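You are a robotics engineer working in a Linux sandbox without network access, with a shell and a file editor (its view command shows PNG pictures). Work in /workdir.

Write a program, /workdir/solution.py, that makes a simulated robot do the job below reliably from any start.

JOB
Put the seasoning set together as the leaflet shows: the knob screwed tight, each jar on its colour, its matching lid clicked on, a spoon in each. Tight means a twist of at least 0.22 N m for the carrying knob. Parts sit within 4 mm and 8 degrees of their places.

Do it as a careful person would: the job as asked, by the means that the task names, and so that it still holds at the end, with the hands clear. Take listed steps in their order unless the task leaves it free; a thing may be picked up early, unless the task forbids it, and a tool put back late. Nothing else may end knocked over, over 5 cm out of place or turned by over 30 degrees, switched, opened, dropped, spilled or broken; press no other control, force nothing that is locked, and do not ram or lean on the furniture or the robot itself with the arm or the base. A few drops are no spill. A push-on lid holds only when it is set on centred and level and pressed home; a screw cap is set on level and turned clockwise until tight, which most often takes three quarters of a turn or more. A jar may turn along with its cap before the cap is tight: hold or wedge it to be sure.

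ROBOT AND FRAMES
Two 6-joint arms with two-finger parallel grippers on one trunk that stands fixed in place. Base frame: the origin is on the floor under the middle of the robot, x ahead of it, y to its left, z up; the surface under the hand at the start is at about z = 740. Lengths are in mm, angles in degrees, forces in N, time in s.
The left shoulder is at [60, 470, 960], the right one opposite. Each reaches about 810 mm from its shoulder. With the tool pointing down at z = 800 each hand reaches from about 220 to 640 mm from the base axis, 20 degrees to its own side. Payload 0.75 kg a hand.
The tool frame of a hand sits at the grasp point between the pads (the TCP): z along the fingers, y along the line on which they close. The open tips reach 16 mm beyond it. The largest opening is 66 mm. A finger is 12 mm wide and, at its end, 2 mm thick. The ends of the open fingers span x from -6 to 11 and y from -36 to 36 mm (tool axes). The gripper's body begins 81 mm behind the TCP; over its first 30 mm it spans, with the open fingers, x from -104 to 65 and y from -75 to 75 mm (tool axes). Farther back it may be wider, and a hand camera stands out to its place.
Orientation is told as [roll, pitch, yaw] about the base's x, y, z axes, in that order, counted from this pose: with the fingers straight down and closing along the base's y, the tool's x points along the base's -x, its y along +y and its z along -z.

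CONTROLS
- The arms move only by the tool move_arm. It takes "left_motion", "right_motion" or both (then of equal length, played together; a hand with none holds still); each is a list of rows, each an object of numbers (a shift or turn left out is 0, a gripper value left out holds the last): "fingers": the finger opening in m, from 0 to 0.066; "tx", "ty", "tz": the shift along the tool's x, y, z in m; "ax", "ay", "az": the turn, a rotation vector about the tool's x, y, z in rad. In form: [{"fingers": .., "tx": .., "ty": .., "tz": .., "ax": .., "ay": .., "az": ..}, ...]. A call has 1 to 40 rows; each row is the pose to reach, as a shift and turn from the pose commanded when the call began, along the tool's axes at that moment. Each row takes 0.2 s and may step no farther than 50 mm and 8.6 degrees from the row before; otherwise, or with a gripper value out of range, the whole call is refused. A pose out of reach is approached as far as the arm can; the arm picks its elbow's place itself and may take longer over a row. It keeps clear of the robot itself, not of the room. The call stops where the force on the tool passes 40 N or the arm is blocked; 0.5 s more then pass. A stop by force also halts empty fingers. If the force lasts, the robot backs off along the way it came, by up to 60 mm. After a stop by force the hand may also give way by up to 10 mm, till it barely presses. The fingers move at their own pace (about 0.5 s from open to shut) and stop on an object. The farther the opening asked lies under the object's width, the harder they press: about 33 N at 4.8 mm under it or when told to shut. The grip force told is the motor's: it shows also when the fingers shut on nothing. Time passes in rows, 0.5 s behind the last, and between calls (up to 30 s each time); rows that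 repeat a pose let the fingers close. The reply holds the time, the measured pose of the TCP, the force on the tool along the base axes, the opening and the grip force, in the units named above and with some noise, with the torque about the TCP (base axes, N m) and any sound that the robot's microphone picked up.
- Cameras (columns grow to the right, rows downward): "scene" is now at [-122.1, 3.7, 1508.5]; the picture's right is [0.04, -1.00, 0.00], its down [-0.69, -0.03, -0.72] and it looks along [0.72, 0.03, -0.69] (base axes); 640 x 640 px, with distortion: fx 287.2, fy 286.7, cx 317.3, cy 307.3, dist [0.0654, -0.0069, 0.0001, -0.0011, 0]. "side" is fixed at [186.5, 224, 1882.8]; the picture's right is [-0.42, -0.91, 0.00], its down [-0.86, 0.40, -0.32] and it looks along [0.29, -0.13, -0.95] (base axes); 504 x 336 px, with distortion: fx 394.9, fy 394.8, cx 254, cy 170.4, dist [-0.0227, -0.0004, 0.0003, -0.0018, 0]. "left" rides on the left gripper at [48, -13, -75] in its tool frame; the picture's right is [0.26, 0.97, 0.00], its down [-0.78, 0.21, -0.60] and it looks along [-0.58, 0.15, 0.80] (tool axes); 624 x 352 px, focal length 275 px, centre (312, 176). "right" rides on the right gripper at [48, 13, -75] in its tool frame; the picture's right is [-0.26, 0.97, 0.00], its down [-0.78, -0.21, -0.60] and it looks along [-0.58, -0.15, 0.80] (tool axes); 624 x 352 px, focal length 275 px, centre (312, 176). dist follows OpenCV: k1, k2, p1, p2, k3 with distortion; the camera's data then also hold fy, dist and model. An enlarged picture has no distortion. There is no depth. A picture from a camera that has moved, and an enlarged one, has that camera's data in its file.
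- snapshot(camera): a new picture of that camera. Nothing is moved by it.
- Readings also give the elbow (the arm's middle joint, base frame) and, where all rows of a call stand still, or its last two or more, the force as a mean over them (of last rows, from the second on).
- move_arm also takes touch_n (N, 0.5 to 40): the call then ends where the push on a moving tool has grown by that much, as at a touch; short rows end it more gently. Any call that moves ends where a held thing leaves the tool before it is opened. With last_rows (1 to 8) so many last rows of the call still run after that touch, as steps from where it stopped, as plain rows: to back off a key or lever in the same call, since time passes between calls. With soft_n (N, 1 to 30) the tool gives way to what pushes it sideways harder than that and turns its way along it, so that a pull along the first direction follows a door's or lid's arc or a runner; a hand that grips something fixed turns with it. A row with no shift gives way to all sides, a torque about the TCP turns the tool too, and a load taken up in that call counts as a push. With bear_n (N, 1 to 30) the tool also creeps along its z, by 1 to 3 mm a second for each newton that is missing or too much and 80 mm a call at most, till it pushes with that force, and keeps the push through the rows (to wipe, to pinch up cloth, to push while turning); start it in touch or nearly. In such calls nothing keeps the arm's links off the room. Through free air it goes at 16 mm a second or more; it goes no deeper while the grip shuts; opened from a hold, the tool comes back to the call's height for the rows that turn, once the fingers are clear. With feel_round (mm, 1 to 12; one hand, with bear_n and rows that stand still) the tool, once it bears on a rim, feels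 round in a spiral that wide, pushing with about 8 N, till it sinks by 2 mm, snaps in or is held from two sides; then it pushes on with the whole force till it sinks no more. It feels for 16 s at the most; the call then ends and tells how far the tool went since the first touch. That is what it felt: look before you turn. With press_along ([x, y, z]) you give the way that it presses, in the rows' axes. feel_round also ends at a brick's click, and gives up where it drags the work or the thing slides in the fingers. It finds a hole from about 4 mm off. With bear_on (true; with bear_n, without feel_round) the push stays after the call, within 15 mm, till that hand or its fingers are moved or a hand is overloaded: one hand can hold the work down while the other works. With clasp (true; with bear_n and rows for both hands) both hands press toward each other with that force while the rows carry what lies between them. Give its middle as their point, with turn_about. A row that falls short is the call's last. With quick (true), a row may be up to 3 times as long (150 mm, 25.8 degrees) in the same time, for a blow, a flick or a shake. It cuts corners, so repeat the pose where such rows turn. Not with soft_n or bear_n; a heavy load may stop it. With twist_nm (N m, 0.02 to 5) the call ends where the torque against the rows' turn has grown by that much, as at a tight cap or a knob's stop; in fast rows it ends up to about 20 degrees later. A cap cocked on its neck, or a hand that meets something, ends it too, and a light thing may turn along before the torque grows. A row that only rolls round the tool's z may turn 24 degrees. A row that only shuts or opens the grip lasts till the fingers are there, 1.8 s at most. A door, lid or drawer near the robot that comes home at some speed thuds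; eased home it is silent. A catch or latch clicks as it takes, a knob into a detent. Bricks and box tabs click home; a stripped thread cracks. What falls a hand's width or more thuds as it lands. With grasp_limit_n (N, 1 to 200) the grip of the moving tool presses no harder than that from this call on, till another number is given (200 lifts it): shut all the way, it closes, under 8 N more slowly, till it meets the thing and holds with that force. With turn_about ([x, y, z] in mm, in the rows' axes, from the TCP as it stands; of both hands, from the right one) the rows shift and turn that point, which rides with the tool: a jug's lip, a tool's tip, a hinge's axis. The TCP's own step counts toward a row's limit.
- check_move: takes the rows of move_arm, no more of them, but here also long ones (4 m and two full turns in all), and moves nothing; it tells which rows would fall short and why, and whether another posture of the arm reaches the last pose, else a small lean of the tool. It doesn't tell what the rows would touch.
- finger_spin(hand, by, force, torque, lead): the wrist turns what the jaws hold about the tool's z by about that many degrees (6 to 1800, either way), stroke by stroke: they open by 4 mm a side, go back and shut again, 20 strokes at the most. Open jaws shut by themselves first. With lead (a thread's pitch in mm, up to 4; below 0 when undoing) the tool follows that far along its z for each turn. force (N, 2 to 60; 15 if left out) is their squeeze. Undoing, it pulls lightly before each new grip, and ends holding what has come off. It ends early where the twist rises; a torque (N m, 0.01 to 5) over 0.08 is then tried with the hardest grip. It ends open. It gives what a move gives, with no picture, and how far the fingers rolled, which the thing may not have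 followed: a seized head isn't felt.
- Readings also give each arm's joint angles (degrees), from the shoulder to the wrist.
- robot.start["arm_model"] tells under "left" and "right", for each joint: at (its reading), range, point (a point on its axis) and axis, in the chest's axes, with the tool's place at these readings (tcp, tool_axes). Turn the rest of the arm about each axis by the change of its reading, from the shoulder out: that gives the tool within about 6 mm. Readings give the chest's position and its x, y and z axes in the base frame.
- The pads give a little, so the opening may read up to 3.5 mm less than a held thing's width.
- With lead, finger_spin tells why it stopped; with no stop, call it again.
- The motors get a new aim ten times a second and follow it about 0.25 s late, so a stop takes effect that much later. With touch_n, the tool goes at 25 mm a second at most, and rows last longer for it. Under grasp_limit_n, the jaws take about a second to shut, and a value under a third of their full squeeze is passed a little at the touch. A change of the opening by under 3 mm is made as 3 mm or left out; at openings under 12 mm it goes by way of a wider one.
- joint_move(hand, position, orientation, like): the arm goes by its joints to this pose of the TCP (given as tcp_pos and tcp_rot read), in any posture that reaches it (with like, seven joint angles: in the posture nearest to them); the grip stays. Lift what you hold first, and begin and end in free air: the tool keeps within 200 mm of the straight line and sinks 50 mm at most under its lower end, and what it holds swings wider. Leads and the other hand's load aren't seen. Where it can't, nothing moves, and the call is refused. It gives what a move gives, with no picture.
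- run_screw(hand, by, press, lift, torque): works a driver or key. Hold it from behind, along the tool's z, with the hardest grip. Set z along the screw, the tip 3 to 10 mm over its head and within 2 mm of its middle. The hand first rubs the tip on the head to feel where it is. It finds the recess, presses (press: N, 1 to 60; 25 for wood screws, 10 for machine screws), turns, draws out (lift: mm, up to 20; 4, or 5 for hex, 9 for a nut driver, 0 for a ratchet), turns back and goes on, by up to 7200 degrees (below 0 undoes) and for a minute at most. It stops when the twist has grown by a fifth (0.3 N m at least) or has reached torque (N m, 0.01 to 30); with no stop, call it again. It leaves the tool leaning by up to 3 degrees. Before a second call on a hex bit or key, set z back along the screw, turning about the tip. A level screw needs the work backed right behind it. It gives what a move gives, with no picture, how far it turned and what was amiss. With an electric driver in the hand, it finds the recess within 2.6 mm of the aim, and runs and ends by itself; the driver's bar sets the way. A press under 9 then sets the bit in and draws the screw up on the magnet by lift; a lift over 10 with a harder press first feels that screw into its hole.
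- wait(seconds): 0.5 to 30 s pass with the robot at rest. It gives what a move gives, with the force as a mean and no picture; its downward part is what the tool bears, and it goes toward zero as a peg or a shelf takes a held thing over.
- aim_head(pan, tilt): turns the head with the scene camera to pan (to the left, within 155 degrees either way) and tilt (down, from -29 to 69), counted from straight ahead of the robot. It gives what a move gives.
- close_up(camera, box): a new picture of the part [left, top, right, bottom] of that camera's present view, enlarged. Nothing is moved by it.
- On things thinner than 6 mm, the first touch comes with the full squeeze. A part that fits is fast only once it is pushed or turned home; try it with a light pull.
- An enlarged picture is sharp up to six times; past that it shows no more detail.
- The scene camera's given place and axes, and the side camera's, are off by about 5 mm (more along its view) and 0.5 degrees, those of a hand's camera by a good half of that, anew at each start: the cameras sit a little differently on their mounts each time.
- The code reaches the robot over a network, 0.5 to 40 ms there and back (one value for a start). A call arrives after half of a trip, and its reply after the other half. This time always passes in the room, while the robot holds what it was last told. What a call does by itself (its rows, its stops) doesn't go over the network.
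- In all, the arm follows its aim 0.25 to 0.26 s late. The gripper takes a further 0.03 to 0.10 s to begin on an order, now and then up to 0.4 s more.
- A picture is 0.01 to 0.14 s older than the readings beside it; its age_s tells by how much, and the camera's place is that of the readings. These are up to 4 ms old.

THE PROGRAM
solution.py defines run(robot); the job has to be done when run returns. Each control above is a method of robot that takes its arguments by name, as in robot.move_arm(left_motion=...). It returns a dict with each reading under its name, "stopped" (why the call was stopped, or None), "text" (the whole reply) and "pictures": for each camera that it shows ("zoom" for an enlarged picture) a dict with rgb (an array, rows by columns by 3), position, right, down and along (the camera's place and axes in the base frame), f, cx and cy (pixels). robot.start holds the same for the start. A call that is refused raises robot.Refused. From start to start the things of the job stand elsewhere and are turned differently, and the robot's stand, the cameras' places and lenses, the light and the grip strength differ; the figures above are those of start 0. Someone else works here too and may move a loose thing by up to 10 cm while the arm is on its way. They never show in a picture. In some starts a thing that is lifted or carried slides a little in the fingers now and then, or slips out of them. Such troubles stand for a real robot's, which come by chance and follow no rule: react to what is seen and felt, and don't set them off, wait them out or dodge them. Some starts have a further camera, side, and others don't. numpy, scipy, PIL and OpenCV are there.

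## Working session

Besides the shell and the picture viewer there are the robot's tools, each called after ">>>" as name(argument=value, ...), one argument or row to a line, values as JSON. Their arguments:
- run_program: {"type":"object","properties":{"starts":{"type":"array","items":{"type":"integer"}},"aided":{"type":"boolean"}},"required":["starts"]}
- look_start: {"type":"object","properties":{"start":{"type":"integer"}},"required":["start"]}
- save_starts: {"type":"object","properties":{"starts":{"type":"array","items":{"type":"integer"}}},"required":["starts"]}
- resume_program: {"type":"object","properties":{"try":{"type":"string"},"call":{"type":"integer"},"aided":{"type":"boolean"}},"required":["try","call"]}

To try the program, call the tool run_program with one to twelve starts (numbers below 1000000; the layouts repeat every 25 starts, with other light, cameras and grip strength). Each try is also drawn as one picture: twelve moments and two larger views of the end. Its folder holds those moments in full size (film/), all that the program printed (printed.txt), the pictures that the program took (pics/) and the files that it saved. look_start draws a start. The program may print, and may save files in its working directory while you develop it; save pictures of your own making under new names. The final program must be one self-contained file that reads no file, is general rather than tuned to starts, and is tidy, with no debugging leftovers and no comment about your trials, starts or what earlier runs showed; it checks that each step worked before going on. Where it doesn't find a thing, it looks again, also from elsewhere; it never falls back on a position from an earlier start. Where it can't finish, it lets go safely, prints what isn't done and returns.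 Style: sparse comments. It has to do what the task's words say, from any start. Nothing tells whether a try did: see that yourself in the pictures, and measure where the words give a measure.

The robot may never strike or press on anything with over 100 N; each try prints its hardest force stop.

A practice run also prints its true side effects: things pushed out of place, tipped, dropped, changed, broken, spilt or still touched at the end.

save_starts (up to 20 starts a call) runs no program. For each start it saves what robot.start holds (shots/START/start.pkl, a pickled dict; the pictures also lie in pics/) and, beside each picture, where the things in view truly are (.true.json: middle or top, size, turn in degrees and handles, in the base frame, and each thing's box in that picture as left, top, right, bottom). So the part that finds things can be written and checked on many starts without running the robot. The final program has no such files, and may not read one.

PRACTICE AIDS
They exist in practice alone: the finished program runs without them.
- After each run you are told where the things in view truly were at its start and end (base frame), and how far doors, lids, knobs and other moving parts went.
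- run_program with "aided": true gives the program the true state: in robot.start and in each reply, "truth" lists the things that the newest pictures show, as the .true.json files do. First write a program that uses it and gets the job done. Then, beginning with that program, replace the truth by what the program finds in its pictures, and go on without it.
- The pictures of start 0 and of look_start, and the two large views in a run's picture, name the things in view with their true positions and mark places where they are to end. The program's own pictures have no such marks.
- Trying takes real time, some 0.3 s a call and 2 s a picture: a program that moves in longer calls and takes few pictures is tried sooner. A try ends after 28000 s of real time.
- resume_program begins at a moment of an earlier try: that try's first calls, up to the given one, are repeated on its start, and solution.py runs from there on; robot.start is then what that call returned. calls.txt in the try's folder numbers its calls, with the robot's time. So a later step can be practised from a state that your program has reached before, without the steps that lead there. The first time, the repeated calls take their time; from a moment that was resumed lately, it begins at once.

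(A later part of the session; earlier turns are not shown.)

```bash
cd /workdir && awk '/== short_spacer/{f=1} f' runs/029_start4/log.txt | uniq | cut -c1-120 | grep -v "stage\|found" | head -52
```

```text
== short_spacer call 140 t=234.6 real=261 incalls=196
[140] fetch guard ('left', 1.9, array([-0.29, -0.37, -0.88]))
[144] sight guard 0.95 [0.6 0.6 0.7]
[146] sight guard 0.93 [ 0.4 -0.1  0.4]
[149] gripped guard 21.1 [-0.4  0.2  1. ]
[151] hold guard 0.88 [ 1.2  1.7  0.7 -0.2  0.1 -0.1]
[153] hold guard 0.8 [ 0.1 -0.1  0.   0.1 -0.1  0.1]
[156] measure guard 0.76 0.81 [-0.9  2.7 -1.7  0.   0.  -0.1]
[156] measure guard 0.9 0.0 0.88 [-0.9  2.7 -1.7  0.   0.  -0.1]
[160] measure guard 0.81 0.79 [-0.7  0.  -1.3 -0.   0.  -0.1]
[160] measure guard 0.9 0.0 0.87 [-0.7  0.  -1.3 -0.   0.  -0.1]
[162] in [ 2.  -3.3  8.2]
[165] measure guard 1.0 0.2 [ 2.3  1.4 -1.6  3.  -2.4  0.1]
[165] measure guard 0.86 0.0 0.25 [ 2.3  1.4 -1.6  3.  -2.4  0.1]
** recover
== rec1 call 165 t=266.2 real=295 incalls=228
[168] hold guard 0.25 [ 2.7  3.7 -1.7  2.8 -2.5 -1.9]
[182] fetch guard ('left', 1.9, array([-0.29, -0.37, -0.88]))
[184] sight guard 0.94 [-0.9  1.5 -0.2]
[186] sight guard 0.94 [ 0.2 -0.2  0.5]
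[189] gripped guard 21.1 [-0.4  0.8  1.6]
[191] hold guard 0.86 [ 1.   1.3  0.7 -0.6  0.2 -0.3]
[193] hold guard 0.81 [ 0.1 -0.2 -0.1  0.1 -0.   0.1]
[196] measure guard 0.74 0.81 [-1.7  2.8 -1.7  0.   0.1 -0.2]
[196] measure guard 0.88 0.5 0.88 [-1.7  2.8 -1.7  0.   0.1 -0.2]
[200] measure guard 0.89 0.81 [-0.  -0.3 -1.8  0.   0.   0. ]
[200] measure guard 0.91 0.82 0.85 [-0.  -0.3 -1.8  0.   0.   0. ]
[202] in [-1.2 -1.8  2.5]
   true stand [ 378. -104. -109.] est [384.4 -99.4]
[204] down 0.0 [-1.1 -1.3  2. ]
[208] inspect guard 0.83 0.88 0.88 [  0.3   0.1   0.4  -0.1   0.1 -13.7]
== guard call 208 t=316.5 real=353 incalls=283
[208] fetch long spacer ('right', 2.0, array([ 0.,  0., -1.]))
[212] sight long spacer 0.76 [ 0.   2.3 -0.5]
[214] sight long spacer 0.83 [ 0.4  0.  -0.6]
[217] gripped long spacer 17.0 [-0.7  0.2 -1.1]
[219] hold long spacer 0.94 [ 0.2 -0.1  0.3 -0.5  0.4 -0. ]
[221] hold long spacer 0.84 [-0.1 -0.2 -0.2 -0.3  0.2 -0. ]
[224] measure long spacer 0.7 0.79 0.79 [ 2.8 -0.3  1.1  0.3 -0.4 -0.3]
[224] measure long spacer 0.75 0.91 0.82 [ 2.8 -0.3  1.1  0.3 -0.4 -0.3]
[228] measure long spacer 0.72 0.83 0.0 0.81 [-0.3 -0.4  0.   0.3 -0.5 -0. ]
[228] measure long spacer 0.8 0.92 0.96 [-0.3 -0.4  0.   0.3 -0.5 -0. ]
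[230] in [0.5 0.  1.2]
[232] down 0.0 [1.  0.5 1.4]
[236] inspect long spacer 0.73 0.82 0.79 0.79 [ 0.3  1.1 -1.9  0.1  0.4  0. ]
== long_spacer call 236 t=353.9 real=390 incalls=317
[240] inspect guard 0.93 0.92 0.92 [-0.  -0.1 -0.3 -0.2 -0.   0.3]
** recover
== rec2 call 241 t=365.8 real=397 incalls=324
** recover
== rec3 call 242 t=366.9 real=398 incalls=325
[255] inspect guard 0.89 0.93 0.93 [-0.2 -0.1 -0.1 -0.1 -0.1  0.3]
```

```bash
cd /workdir && awk '/== short_spacer/{f=1} f' runs/029_start7/log.txt | uniq | cut -c1-120 | grep -v "stage\|found" | head -30
```

```text
== short_spacer call 139 t=229.9 real=250 incalls=196
[139] fetch guard ('left', 2.1, array([ 0.29, -0.37, -0.88]))
[142] sight guard 0.92 [-1.9  4.   1.7]
[144] sight guard 0.92 [ 0.4 -0.3  0.5]
[147] gripped guard 20.9 [-0.8 -0.9  0.9]
[149] hold guard 0.9 [-2.   2.4 -0.5 -0.1 -0.3  0.3]
[151] hold guard 0.87 [-0.1  0.1  0.   0.  -0.   0.1]
[154] measure guard 0.0 0.87 [-2.2 -1.1 -2.1 -0.2  0.1 -0.8]
[154] measure guard 0.74 0.77 0.91 [-2.2 -1.1 -2.1 -0.2  0.1 -0.8]
[158] measure guard 0.0 0.89 [ 0.6  0.4 -2.2 -0.1  0.1  0. ]
[158] measure guard 0.21 0.82 0.93 [ 0.6  0.4 -2.2 -0.1  0.1  0. ]
[160] in [-0.3  0.3 -1.7]
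[162] down 0.0 [-0.5 -1.   1.2]
[166] inspect guard 0.89 0.69 0.89 [ 0.5 -0.7  1.   0.4 -0.1 12.4]
== guard call 166 t=263.8 real=284 incalls=228
[166] fetch long spacer ('right', 8.0, array([ 0.2 ,  0.76, -0.62]))
[170] sight long spacer 0.52 [ 3.7 -5.7 -1.9]
[172] sight long spacer 0.81 [ 1.5  4.1 -1.8]
[175] gripped long spacer 15.6 [1.  1.1 0.4]
[177] hold long spacer 1.0 [-0.4 -0.9 -0.  -1.6  0.9 -0. ]
[179] hold long spacer 0.98 [ 0.3  0.8 -0.2 -1.2  0.5  0. ]
[182] measure long spacer 0.98 [ 2.3 -3.2  1.7  0.3 -0.1  0.1]
[182] measure long spacer 0.87 0.73 0.88 [ 2.3 -3.2  1.7  0.3 -0.1  0.1]
[186] measure long spacer 0.0 0.99 [ 1.2 -0.   1.6  0.2  0.1 -0.1]
[186] measure long spacer 0.9 0.65 0.92 [ 1.2 -0.   1.6  0.2  0.1 -0.1]
[188] in [0.9 0.2 8.5]
[191] measure long spacer 0.99 [ 1.  -1.1  2.2 -0.3 -0.7 -0. ]
[191] measure long spacer 0.9 0.74 0.88 [ 1.  -1.1  2.2 -0.3 -0.7 -0. ]
[195] measure long spacer 0.0 0.99 [ 0.3 -0.4  1.6  0.2 -0.2 -0. ]
[195] measure long spacer 0.9 0.67 0.89 [ 0.3 -0.4  1.6  0.2 -0.2 -0. ]
```

```bash
cd /workdir; ls; ls src work runs | head -120; wc -l src/*
```

```text
pics
runs
shots
solution.py
src
start0
work
runs:
002_start0
004_start0
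005_start0
006_start0
007_start0
008_start0
008_start5
009_start0
010_start0
011_start0
012_start0
013_start0
014_start0
015_start0
016_start0
017_start0
018_start0
018_start1
018_start2
018_start3
018_start4
018_start5
019_start10
019_start11
019_start12
019_start13
019_start14
019_start6
019_start7
019_start8
019_start9
020_start6
021_start6
022_start0
022_start1
022_start4
023_start0
023_start1
023_start4
024_start0
025_start0
026_start0
027_start0
028_start0
029_start0
029_start1
029_start4
029_start7

src:
10_geom.py
20_shapes.py
30_vision.py
35_search.py
40_arm.py
50_room.py
60_eyes.py
70_hands.py
80_job.py

work:
arm_err.pkl
arm_err.py
build.py
c_guard.png
c_jar.png
c_knob.png
c_lid.png
c_long.png
c_short.png
c_stand.png
cal_finger.py
cal_obj.py
calib.py
carve.py
det.py
det2.py
dev.py
e1.py
e10.py
e11.py
e12.py
e2.py
e3.py
e4.py
e5.py
e6.py
e7.py
e8.py
e9.py
harness.py
lib.py
m0.png
m1.png
m2.png
mont.py
mount.pkl
mv.py
off.py
sol_a.py
sub.py
sv.py
t.png
t1.png
things_0.pkl
things_1.pkl
things_10.pkl
things_11.pkl
things_12.pkl
things_13.pkl
things_14.pkl
things_2.pkl
things_3.pkl
things_4.pkl
things_5.pkl
things_6.pkl
things_7.pkl
things_8.pkl
things_9.pkl
  212 src/10_geom.py
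  107 src/20_shapes.py
  279 src/30_vision.py
   81 src/35_search.py
  240 src/40_arm.py
   76 src/50_room.py
  238 src/60_eyes.py
  283 src/70_hands.py
  361 src/80_job.py
 1877 total
```

```bash
cd /workdir; cat src/10_geom.py src/20_shapes.py src/30_vision.py
```

```text
"""Assembles the seasoning set with two arms, guided by the head and hand cameras."""
import collections
import functools
import itertools

import cv2
import numpy as np
from scipy.optimize import least_squares
from scipy.spatial import ConvexHull, cKDTree
from scipy.spatial.transform import Rotation

TABLE = 740.0
UP = np.array([0.0, 0.0, 1.0])
DEG = np.pi / 180


# ---------------------------------------------------------------- geometry (mm, degrees)

def rot(axis, angle):
    i, j = (axis + 1) % 3, (axis + 2) % 3
    R = np.zeros(np.shape(angle) + (3, 3))
    R[..., axis, axis] = 1
    R[..., i, i] = R[..., j, j] = np.cos(angle * DEG)
    R[..., j, i] = np.sin(angle * DEG)
    R[..., i, j] = -R[..., j, i]
    return R


def pose(p=(0, 0, 0), R=np.eye(3)):
    T = np.zeros(np.broadcast_shapes(np.shape(p)[:-1], R.shape[:-2]) + (4, 4))
    T[..., :3, :3], T[..., :3, 3], T[..., 3, 3] = R, p, 1
    return T


def flat(x, y, yaw=0.0, z=TABLE):
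    return pose((x, y, z), rot(2, np.asarray(yaw)))


def inv(T):
    return pose(-T[:3, :3].T @ T[:3, 3], T[:3, :3].T)


def apply(T, points):
    points = np.asarray(points, float)
    return points @ T[..., :3, :3].swapaxes(-1, -2) + (T[..., None, :3, 3] if points.ndim > 1 else T[..., :3, 3])


def shifted(T, by):
    return pose(T[..., :3, 3] + by, T[..., :3, :3])


def backed(T, by):
    return T @ pose((0, 0, -by))


def from_twist(d):
    return pose(d[:3], Rotation.from_rotvec(d[3:]).as_matrix())


def to_twist(T):
    return np.r_[T[:3, 3], Rotation.from_matrix(T[:3, :3]).as_rotvec()]


def adjoint(T):
    """Carries twists from the frame T into the frame that T is given in."""
    R = T[:3, :3]
    return np.block([[R, np.cross(T[:3, 3], R, axisb=0).T], [0 * R, R]])


def norm(v):
    return np.linalg.norm(v, axis=-1)


def unit(v):
    v = np.asarray(v, float)
    return v / np.maximum(norm(v), 1e-9)[..., None]


def wrap(angle, period=360):
    return (angle + period / 2) % period - period / 2


def heading(v):
    return np.arctan2(v[..., 1], v[..., 0]) / DEG


def angle_between(a, b):
    return np.arccos(np.clip(unit(a) @ unit(b), -1, 1)) / DEG


def align(a, b):
    """The smallest rotation that takes direction a to direction b."""
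    return Rotation.from_rotvec(unit(np.cross(a, b)) * angle_between(a, b) * DEG).as_matrix()


class Frame:
    """A pose relative to a parent frame (or to the room), optionally with a shape."""

    def __init__(self, T, parent=None, shape=None):
        self.T, self.parent, self.shape = T, parent, shape

    @property
    def world(self):
        return self.T if self.parent is None else self.parent.world @ self.T

    @property
    def pos(self):
        return self.world[:3, 3]

    @property
    def axis(self):
        return self.world[:3, 2]

    def chain(self):
        return [self] + ([] if self.parent is None else self.parent.chain())

    def attach(self, parent):
        T = self.world
        self.T, self.parent = T if parent is None else inv(parent.world) @ T, parent


class Shape:
    """Turned solids, boxes and bores: edges to fit, and a distance for sight lines and clearance."""

    def __init__(self, opaque=None):
        self.rings, self.lines, self.cones, self.boxes, self.bores = [], [], [], [], []
        self.hulls, self.outlined, self.opaque = [], [], opaque or self
        self.lo, self.hi = np.full(3, np.inf), np.full(3, -np.inf)

    def _grow(self, lo, hi):
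        self.lo, self.hi = np.minimum(self.lo, lo), np.maximum(self.hi, hi)
        self.middle, self.radius = (self.lo + self.hi) / 2, norm(self.hi - self.lo) / 2
        return self

    def turned(self, profile, rings=None, outline=True):
        for (r0, z0), (r1, z1) in zip(profile, profile[1:]):
            if z1 > z0:
                self.cones.append((r0, z0, r1, z1))
                self.outlined += [(r0, z0, r1, z1)] * outline
                r = max(r0, r1)
                self._grow((-r, -r, z0), (r, r, z1))
        self.rings += [(0, 0, z, r) for r, z in (profile if rings is None else rings)]
        return self

    def box(self, lo, hi, edges=True):
        self.boxes.append((np.array(lo, float), np.array(hi, float)))
        corners = list(itertools.product(*zip(lo, hi)))
        self.lines += [(a, b) for a, b in itertools.combinations(corners, 2)
                       if edges and np.count_nonzero(np.subtract(a, b)) == 1]
        return self._grow(lo, hi)

    def hull(self, corners):
        self.hulls.append(np.unique(ConvexHull(corners).equations.round(6), axis=0))
        return self._grow(np.min(corners, 0), np.max(corners, 0))

    def bore(self, r, z0, z1, rings, at=(0, 0)):
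        self.bores.append((*at, r, z0, z1))
        self.rings += [(*at, z, r) for z in rings]
        return self

    def distance(self, P):
        r, z = np.hypot(P[..., 0], P[..., 1]), P[..., 2]
        d = np.full(r.shape, 1e3)
        for r0, z0, r1, z1 in self.cones:
            side, end = r - np.interp(z, (z0, z1), (r0, r1)), np.maximum(z0 - z, z - z1)
            d = np.minimum(d, np.where((side > 0) & (end > 0), np.hypot(side, end), np.maximum(side, end)))
        for lo, hi in self.boxes:
            out = np.maximum(lo - P, P - hi)
            d = np.minimum(d, norm(np.maximum(out, 0)) + np.minimum(out.max(-1), 0))
        for planes in self.hulls:
            d = np.minimum(d, (P @ planes[:, :3].T + planes[:, 3]).max(-1))
        for x, y, radius, z0, z1 in self.bores:
            d = np.maximum(d, np.minimum(radius - np.hypot(P[..., 0] - x, P[..., 1] - y), np.minimum(z - z0, z1 - z)))
        return d

    @functools.cache
    def cloud(self, step=2.0):
        """Points on the surface, about that far apart."""
        axes = [np.linspace(a, b, int((b - a) / 2) + 2) for a, b in zip(self.lo, self.hi)]
        grid = np.stack(np.meshgrid(*axes), -1).reshape(-1, 3)
        points = grid[np.abs(self.distance(grid) + 0.6) < 1.1]
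        points = points[np.argsort(-norm(points - self.middle))]
        return points[np.unique(((points - self.middle) // step), axis=0, return_index=True)[1]]

    @functools.cache
    def core_and_halo(self, count=60):
        """Scattered points inside the shape, and as many a little way outside it."""
        points = np.random.default_rng(0).uniform(self.lo - 10, self.hi + 10, (40000, 3))
        d = self.distance(points)
        beside = self.distance(points * (1, 1, 0) + self.middle * UP) > 4
        return points[d < 0][:count], points[(d > 4) & (d < 10) & beside][:count]

    def edges(self, eye, step):
        """Points and tangents on the creases, and on the outline as seen from the eye."""
        points, tangents = [], []
        for x, y, z, r in self.rings:
            a = np.linspace(0, 2 * np.pi, int(np.clip(2 * np.pi * r / step, 12, 90)), endpoint=False)
            points.append(np.c_[x + r * np.cos(a), y + r * np.sin(a), z + 0 * a])
            tangents.append(np.c_[-np.sin(a), np.cos(a), 0 * a])
        lines = list(self.lines)
        for r0, z0, r1, z1 in self.outlined:
            c = (r0 + (r1 - r0) * (eye[2] - z0) / (z1 - z0)) / max(np.hypot(eye[0], eye[1]), 1e-6)
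            for side in (-1, 1) if abs(c) < 1 else ():
                a = np.arctan2(eye[1], eye[0]) + side * np.arccos(c)
                lines.append([(r * np.cos(a), r * np.sin(a), z) for r, z in ((r0, z0), (r1, z1))])
        for a, b in np.array(lines, float).reshape(-1, 2, 3):
            n = int(np.clip(round(norm(b - a) / step), 0, 60))
            points.append(a + np.outer((np.arange(n) + 0.5) / max(n, 1), b - a))
            tangents.append(np.tile(unit(b - a), (n, 1)))
        return np.vstack(points), np.vstack(tangents)


# ---------------------------------------------------------------- the gripper and the parts

def finger_shape(side):
    sections = ((16, -2, 8, 1.5), (-46, -25, 27, 22), (-57, -30, 30, 26), (-81, -20, 20, 26))
    shape = Shape().hull([(x, side * y, z) for z, x0, x1, t in sections for x in (x0, x1) for y in (0, t)])
    a, b, c = (-1.87, 0, 16), (8.03, 0, 16), (8.03, side * 1.52, 16)
    shape.lines += [(a, b), (b, c), (a, (-14.03, side * 3.22, -20)), (c, (15.47, side * 16.7, -20))]
    return shape


def plate(bottom, top, hole_radius, hole_floor):
    shape = Shape().box((-83, -83, bottom), (83, 83, top))
    for seat in SEATS:
        shape.bore(hole_radius, hole_floor or -5, 40, (top, hole_floor), seat)
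    return shape


def spacer(length):
    shape = Shape().turned([(9, 0), (9, length)]).bore(4.6, -5, length + 5, (length - 1.3,))
    shape.rings += [(0, 0, length, 6.0)]
    return shape


def rack():
    shape = Shape().box((-110, -30, 0), (110, 30, 62))
    shape.rings += [(x, 0, 62, 9.1) for x in (-84, -28, 28, 84)]
    return shape


def pads(shape, places, half, bottom, top):
    for x, y in places:
        shape.box((x - half, y - half, bottom), (x + half, y + half, top), edges=False)
    return shape


FINGERS = {side: finger_shape(side) for side in (-1, 1)}
PALM = (Shape().box((-25, -75, -106), (22, 75, -81)).box((-30, -40, -200), (30, 40, -106))
        .box((-120, -24, -140), (-30, 24, -97)).box((20, -25, -104), (67, 25, -76)))
SEATS = [(43, 43), (-43, 43), (-43, -43), (43, -43)]
COLOURS = ('red', 'yellow', 'green', 'blue')
PLATE_TOP, SEAT_FLOOR, POST_TOP = 17.5, 12.7, 150.0
BAND = [(25.9, 33.7), (25.9, 52.7)]
SCOOP = [(1.5, 0), (4.5, 2.5), (6, 7), (5.8, 11), (4, 15.5), (2.1, 18), (2.1, 47.3)]
STOPPER = [(6.5, 47.3), (8.7, 49.3), (8.7, 55), (12.5, 55), (12.5, 58), (8.8, 58), (8.8, 75.7), (6, 78)]
SHAPES = {
    'stand': plate(3, PLATE_TOP, 26.85, SEAT_FLOOR)
    .turned([(4, PLATE_TOP), (4, POST_TOP - 1), (3, POST_TOP)], rings=[(4, PLATE_TOP), (3, POST_TOP)]),
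    'short spacer': spacer(22),
    'guard': plate(0, 6, 27.5, 0).turned([(11, 6), (11, 28)]).bore(4.65, -5, 40, (28,)),
    'long spacer': spacer(70),
    'knob': Shape().turned([(9.4, 0), (9.4, 12.4), (17, 16.85), (17, 27.85), (13.2, 32)]),
    'jar': Shape(Shape().turned(BAND).bore(25, 0, 70, ())).turned(BAND)
    .turned([(25.5, 0), (25.5, 58), (22.7, 62), (22.7, 70)], rings=[(25.5, 0), (22.7, 70)], outline=False),
    'lid': Shape().turned([(26, 0), (26, 12.25), (24.25, 14)]).bore(9.3, -5, 20, (13.4,)),
    'spoon': Shape().turned(SCOOP + STOPPER, rings=[(6.5, 47.3), (12.5, 55), (12.5, 58), (6, 78)]),
    'rack': rack(),
    'peg board': pads(Shape().box((-70, -25, 0), (70, 25, 8)), [(x, 0) for x in (-45, -10, 10, 45)], 3.5, 8, 24),
}
# The colours that each kind shows, and where. Jars and lids show their own.
LOOKS = {'stand': {'wood': plate(12, PLATE_TOP, 26.85, 0), 'painted': pads(Shape(), SEATS, 17, 11, 14)},
         'spoon': {'black': Shape().turned(STOPPER), 'white': Shape().turned(SCOOP)},
         'short spacer': {'white': Shape().turned([(8.5, 18), (8.5, 22)]).bore(4.6, 0, 30, ()),
                          'black': Shape().turned([(3.5, 20), (3.5, 22)])},
         'long spacer': {'black': spacer(70)}}
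# The ways in which a kind may rest: its tilt, the height of its middle, and the turns to try.
LYING = {'short spacer': (90, 9, range(0, 360, 20)), 'long spacer': (90, 9, range(0, 180, 10)),
         'spoon': (101, 15.4, range(0, 360, 10))}
PERIODS = {'stand': 90, 'guard': 90, 'rack': 180, 'peg board': 180}
# Where each part is gripped: height on its axis, how far the fingertips reach past that, its width.
GRIPS = {'stand': (105, 14, 8), 'short spacer': (15, 8, 18), 'guard': (20, 9, 22), 'long spacer': (60, 10, 18),
         'knob': (22, 11, 34), 'jar': (54, 8, 51.5), 'lid': (8, 5, 52), 'spoon': (69, 8, 17.6), 'stem': (31, 5, 4.2),
         'rim': (3, 6, 12.5)}
WEIGHTS = {'stand': 0.45, 'guard': 0.07, 'jar': 0.06}


class Thing(Frame):
    def __init__(self, kind, T=None, colour=None):
        super().__init__(pose() if T is None else T, None, SHAPES[kind])
        self.kind, self.colour = kind, colour
        self.name = f'{colour} {kind}' if colour else kind
        self.looks = LOOKS.get(kind, {colour or 'wood': self.shape.opaque})

    @property
    def middle(self):
        return apply(self.world, self.shape.middle)

    @property
    def upright(self):
        return self.axis[2] > 0.95

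    def stances(self):
        """The poses in which it may rest over the origin of a level surface."""
        poses = [flat(0, 0, yaw, 0) for yaw in range(0, PERIODS.get(self.kind, 1), 5)]
        tilt, height, turns = LYING.get(self.kind, (0, 0, ()))
        return poses + [pose(height * UP, rot(2, yaw) @ rot(1, tilt)) @ pose(-self.shape.middle) for yaw in turns]

    def unturned(self, basis):
        """The same freedom, without the turn that cannot be seen on a round part."""
        return basis if self.kind in PERIODS else basis * np.array([1, 1, 1, 1, 1, 0])[:, None]

    def resting(self, shift=8.0):
        """How it may differ from where it is thought to rest."""
        loose = 1 + 3 * (self.kind == 'spoon') * (1 + 2 * self.upright)
        basis = freedom((shift, shift, 0.6 * loose), (0.3 * loose, 0.3 * loose, 0.8 * shift))
        return self.unturned(adjoint(inv(self.world) @ pose(self.middle)) @ basis)


# ---------------------------------------------------------------- pictures and model fitting

# Hue against the table, its half width, and the least strength.
HUES = {'red': (-2, 18, 0.2), 'yellow': (84, 14, 0.33), 'green': (142, 16, 0.17), 'blue': (-124, 18, 0.24),
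        'wood': (57, 13, 0.1)}


def ramp(x, zero, one):
    return np.clip((x - zero) / (one - zero), 0, 1)


def blur(image, sigma):
    return cv2.GaussianBlur(image.astype(np.float32), (0, 0), sigma)


def sample(image, uv):
    count = np.size(uv) // 2
    rows = np.resize(np.asarray(uv, np.float32), (count // 1024 + 1, 1024, 2))
    out = cv2.remap(image, rows, None, cv2.INTER_LINEAR, borderMode=cv2.BORDER_CONSTANT)
    return out.reshape((-1,) + image.shape[2:])[:count].reshape(np.shape(uv)[:-1] + image.shape[2:])


def camera_pose(picture):
    axes = np.array([picture[k] for k in ('right', 'down', 'along')], float).T
    return pose(picture['position'], Rotation.from_matrix(axes).as_matrix())


def crop(uv, size, zoom):
    """The box, shaped like the picture and inside it, that holds these pixels."""
    size = np.array(size)
    lo, hi = np.clip(uv.min(0), 0, size), np.clip(uv.max(0), 0, size)
    span = np.round(size * np.clip(((hi - lo) / size).max(), 1 / zoom, 1))
    corner = np.clip((lo + hi - span) // 2, 0, size - span)
    return [int(v) for v in np.r_[corner, corner + span]]


def mosaic(tiles, f=1200.0):
    """Joins enlarged parts of one camera's view into one picture."""
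    corners = np.array([[(np.array(c) - (t['cx'], t['cy'])) * f / t['f'] for c in ((0, 0), t['rgb'].shape[1::-1])]
                        for t in tiles])
    lo = corners[:, 0].min(0)
    width, height = (corners[:, 1].max(0) - lo).astype(int)
    rgb = np.zeros((height, width, 3), np.uint8)
    for tile, corner in zip(tiles, corners[:, 0]):
        scale = f / tile['f']
        cv2.warpAffine(np.asarray(tile['rgb']), np.c_[np.eye(2) * scale, corner - lo + (scale - 1) / 2],
                       (width, height), rgb, cv2.INTER_LINEAR, cv2.BORDER_TRANSPARENT)
    return {'rgb': rgb, 'f': f, 'cx': -lo[0], 'cy': -lo[1]}


class View:
    """A picture, its camera's frame, and the gripper frames that may stand in the way."""

    def __init__(self, picture, camera, blockers=()):
        self.picture, self.rgb, self.camera, self.blockers = picture, np.asarray(picture['rgb']), camera, list(blockers)
        self.f, self.centre = float(picture['f']), np.array([picture['cx'], picture['cy']], float) - 0.5
        self.size = np.array(self.rgb.shape[1::-1])

    def project(self, points):
        P = apply(inv(self.camera.world), points)
        return P[..., :2] / np.maximum(P[..., 2:], 1.0) * self.f + self.centre

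    def inside(self, uv, margin=3):
        return np.all((uv >= margin) & (uv <= self.size - 1 - margin), axis=-1)

    def on_level(self, uv, z):
        T = self.camera.world
        xy = (np.asarray(uv, float) - self.centre) / self.f
        ray = xy @ T[:3, :2].T + T[:3, 2]
        return T[:3, 3] + ray * ((z - T[2, 3]) / np.minimum(ray[..., 2:], -1e-3))

    def scale(self, point):
        return self.f / norm(point - self.camera.pos)

    def tensor(self):
        """Colour structure tensor of the picture's relative contrast."""
        image = blur(self.rgb, 0.9)
        level = blur(image.mean(2), 3.0) + 35
        gx, gy = (cv2.Scharr(image, -1, 1 - k, k) / (32 * level[..., None]) for k in (0, 1))
        return np.dstack([(gx * gx).sum(2), (gx * gy).sum(2), (gy * gy).sum(2)])

    def colours(self):
        """How surely each pixel shows each colour, judged against the table near it."""
        logs = np.log(blur(self.rgb, 0.8) + 6)
        tone = np.dstack([logs[..., 0] - logs[..., 1], logs[..., 1] - logs[..., 2], logs.mean(2)])
        size = tuple(self.size)
        small = cv2.resize(tone, (160, 160 * size[1] // size[0]), interpolation=cv2.INTER_NEAREST)
        grid = np.stack(np.meshgrid(*map(np.arange, small.shape[1::-1])), -1) * size[0] / 160
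        points = self.on_level(grid, TABLE)
        clear = self.visible(points.reshape(-1, 3), ()).reshape(grid.shape[:2])
        likely = clear & np.all(np.abs(points[..., :2] - (500, 30)) < (300, 570), -1)
        tones = np.vstack([small[likely], tone[size[1] // 4, size[0] // 2]]) / (1, 1, 8)
        table = tones[::7][np.argmax(cKDTree(tones).query_ball_point(tones[::7], 0.04, return_length=True))] * (1, 1, 8)
        for spread, reach in ((0.06, 8), (0.045, 4), (0.04, 3)):
            weight = (np.exp(-0.5 * norm((small - table) / (spread, spread, 0.3)) ** 2) * likely)[..., None]
            table = (blur(small * weight, reach) + 0.02 * table) / (blur(weight, reach)[..., None] + 0.02)
        a, b, light = np.moveaxis(tone - cv2.resize(table.astype(np.float32), size), -1, 0)
        hue, vivid = np.arctan2(b, a) / DEG, np.hypot(a, b)
        maps = {name: ramp(np.abs(wrap(hue - middle)), width + 8, width) * ramp(vivid, least, least + 0.15)
                for name, (middle, width, least) in HUES.items()}
        maps['painted'] = sum(maps[name] for name in COLOURS)
        maps['wood'] = maps['wood'] * (1 - maps['yellow'])
        maps['black'] = ramp(light, -0.55, -0.9) * ramp(vivid, 0.45, 0.3)
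        maps['white'] = ramp(b, -0.02, -0.06) * ramp(vivid, 0.25, 0.18) * ramp(light, -0.7, -0.45)
        maps['table'] = ramp(vivid, 0.14, 0.1)
        maps['clear'] = cv2.resize(cv2.erode(clear.astype(np.float32), np.ones((3, 3))), size) * (self.rgb.max(2) > 0)
        return {name: (image * maps['clear']).astype(np.float32) for name, image in maps.items()}

    def visible(self, points, bodies, gap=0.35, glass=True):
        """Which points are in the picture and not behind one of the bodies or a gripper."""
        eye = self.camera.pos
        seen = self.inside(self.project(points), -40) & ((points - eye) @ self.camera.axis > 20)
        length, ray = norm(eye - points), unit(eye - points)
        for body in list(bodies) + self.blockers:
            shape, back = body.shape.opaque if glass else body.shape, inv(body.world)
            start, way = apply(back, points), ray @ back[:3, :3].T
            with np.errstate(divide='ignore', invalid='ignore'):
                a, b = (shape.lo - 6 - start) / way, (shape.hi + 6 - start) / way
            near = np.maximum(np.fmin(a, b).max(1), 0.5)
            far = np.minimum(np.fmax(a, b).min(1), length - 25)
            i = np.flatnonzero(seen & (far > near))
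            if len(i):
                steps = near[i, None] + (far - near)[i, None] * np.linspace(0, 1, 36) ** 1.5
                depth = shape.distance(start[i, None] + way[i, None] * steps[..., None]).min(1)
                seen[i] = depth > (1.0 if body in self.blockers else -gap)
        return seen


def across(tensor, normal):
    """Squared contrast across edges with this normal, less what runs the wrong way."""
    nx, ny = normal[..., 0], normal[..., 1]
    a = tensor[..., 0] * nx * nx + 2 * tensor[..., 1] * nx * ny + tensor[..., 2] * ny * ny
    return np.maximum(3 * a - 2 * (tensor[..., 0] + tensor[..., 2]), 0)


def trust(contrast2):
    return contrast2 / (contrast2 + 0.028 ** 2)


class Outline:
    """The edges of one body that one view should show."""

    def __init__(self, view, body, others=(), spacing=4.0):
        self.view, self.body = view, body
        T = body.world
        step = spacing / view.scale(apply(T, body.shape.middle))
        points, tangents = body.shape.edges(apply(inv(T), view.camera.pos), max(step, 0.7))
        seen = view.visible(apply(T, points), {body, *others} - set(view.blockers))
        self.points, self.tangents = points[seen], tangents[seen]
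        self.place()

    def place(self):
        T = self.body.world
        self.xyz = apply(T, self.points)
        self.uv = self.view.project(self.xyz)
        along = unit(self.view.project(apply(T, self.points + 0.1 * self.tangents)) - self.uv)
        self.normal = along[:, ::-1] * (1, -1)

    def find_edges(self, reach, keep=4):
        """For each point, the offsets and strengths of the best edges along its normal."""
        offsets = np.arange(-np.ceil(reach) - 1, np.ceil(reach) + 1.1, 0.5)
        uv = self.uv[:, None] + self.normal[:, None] * offsets[:, None]
        c = across(sample(self.view.tensor, uv), self.normal[:, None]) * self.view.inside(uv, 1)
        g = np.sqrt(c)
        left, mid, right = g[:, :-4], g[:, 2:-2], g[:, 4:]
        peak = (mid >= g[:, 1:-3]) & (mid > g[:, 3:-1]) & (left > 0) & (right > 0)
        strength = np.where(peak, trust(c[:, 2:-2]), 0)
        fine = np.clip((right - left) / np.maximum(2 * (2 * mid - left - right), 1e-9), -0.5, 0.5)
        best = np.argsort(-strength, 1)[:, :keep]
        return np.take_along_axis(offsets[2:-2] + fine, best, 1), np.take_along_axis(strength, best, 1)

    def support(self, within=1.3):
        """The share of the outline that lies on an edge in the picture."""
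        self.place()
        shown = self.view.inside(self.uv)
        if shown.sum() < 6:
            return 0.0
        offset, strength = self.find_edges(3)
        return float((np.minimum(2 * strength, 1) * (np.abs(offset) < within)).max(1)[shown].mean())

    def slope(self, frame):
        """Pixels that each point moves along its normal per twist of the frame."""
        sign = (frame in self.body.chain()) - (frame in self.view.camera.chain())
        C, T = self.view.camera.world, frame.world
        P = apply(inv(C), self.xyz)
        pull = np.c_[self.normal, -(self.normal * P[:, :2]).sum(1) / P[:, 2]] * (self.view.f / P[:, 2:])
        pull = pull @ C[:3, :3].T @ T[:3, :3]
        return sign * np.c_[pull, np.cross(apply(inv(T), self.xyz), pull)]


def support(outlines):
    counts = [o.view.inside(o.uv).sum() for o in outlines]
    return np.average([o.support() for o in outlines], weights=counts) if sum(counts) else 0.0


def best_shift(outlines, radius):
    """The shift in the picture, within the radius, that lays these outlines best on its edges."""
    view = outlines[0].view
    uv, normal = np.vstack([o.uv for o in outlines]), np.vstack([o.normal for o in outlines])
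    cell = max(1.0, radius / 24)
    n = int(np.ceil(radius / cell))
    sector = np.round(np.arctan2(normal[:, 1], normal[:, 0]) / (np.pi / 8)).astype(int) % 8
    grid = np.stack(np.meshgrid(np.arange(-n, n + 1), np.arange(-n, n + 1)), -1).reshape(-1, 2) * cell
    score = np.zeros(len(grid))
    lo = np.clip(uv.min(0) - 1.4 * radius - 12, 0, view.size - 2).astype(int)
    hi = np.clip(uv.max(0) + 1.4 * radius + 12, lo + 2, view.size).astype(int)
    tensor = view.tensor[lo[1]:hi[1], lo[0]:hi[0]]
    for k in np.unique(sector):
        edge = trust(across(tensor, np.array([np.cos(k * np.pi / 8), np.sin(k * np.pi / 8)], np.float32)))
        edge = blur(edge, 0.8 * cell + 0.4) - 0.7 * blur(edge, 3 * cell + 3)
        score += sample(edge, uv[sector == k, None] - lo + grid).sum(0)
    score *= 1 - 0.3 * (norm(grid) / radius) ** 2
    return grid[np.argmax(np.where(norm(grid) <= radius, score, 0))]


def freedom(shift, turn):
    """Twists of one standard deviation along and about a frame's own axes."""
    return np.diag(np.r_[np.broadcast_to(shift, 3), np.broadcast_to(turn, 3) * DEG])


def fit(groups, free, others=()):
    """Moves the free frames until the bodies' edges lie on those in the pictures.

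    groups: (view, bodies, search radius in mm); free: frame -> its likely twists as columns.
    Returns the outlines and each frame's remaining covariance.
    """
    frames = list(free)
    start = {f: f.T.copy() for f in frames}
    ends = np.cumsum([0] + [free[f].shape[1] for f in frames])
    spans = {f: slice(a, b) for f, a, b in zip(frames, ends, ends[1:])}
    u, hessian = np.zeros(ends[-1]), np.eye(ends[-1])
    others = {*others, *(b for _, bodies, _ in groups for b in bodies)}

    def trace():
        sets = [[Outline(view, b, others) for b in bodies] for view, bodies, _ in groups]
        return [[o for o in outlines if len(o.points)] for outlines in sets]

    def slopes(outline):
        return np.hstack([outline.slope(f) @ free[f] for f in frames])

    def solve(J, target, weight):
        H = J.T @ (J * weight[:, None]) + np.eye(len(u))
        return np.linalg.solve(H, J.T @ (weight * target) - u), H

    def advance(step):
        u[:] += step
        for f in frames:
            f.T = start[f] @ from_twist(free[f] @ u[spans[f]])

    rough = []
    for (view, bodies, radius), outlines in zip(groups, trace()):
        if radius and outlines:
            shift = best_shift(outlines, max(3.0, radius * view.scale(outlines[0].xyz.mean(0))))
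            rough += [(slopes(o), o.normal @ shift) for o in outlines]
    if rough:
        J, target = np.vstack([r[0] for r in rough]), np.concatenate([r[1] for r in rough])
        advance(solve(J, target, np.full(len(J), 0.003))[0])
    outlines = []
    for retrace, widths in ((1, (7, 5, 4)), (0, (4, 3, 2.2)), (1, (2.2, 1.6, 1.2)), (0, (1.2, 1.0, 1.0))):
        if retrace:
            outlines = sum(trace(), [])
        if not outlines:
            break
        for o in outlines:
            o.place()
        J = np.vstack([slopes(o) for o in outlines])
        offset, strength = (np.vstack(a) for a in zip(*[o.find_edges(2.5 * widths[0]) for o in outlines]))
        step = np.zeros(len(u))
        for width in np.repeat(widths, 3):
            w = strength * np.exp(-0.5 * ((offset - (J @ step)[:, None]) / width) ** 2)
            total = w.sum(1) + 1e-9
            step, hessian = solve(J, (w * offset).sum(1) / total, total / (total + 0.3) / (2 * width ** 2))
        advance(step)
    spread = np.linalg.inv(hessian)
    return outlines, {f: free[f] @ spread[spans[f], spans[f]] @ free[f].T for f in frames}
```

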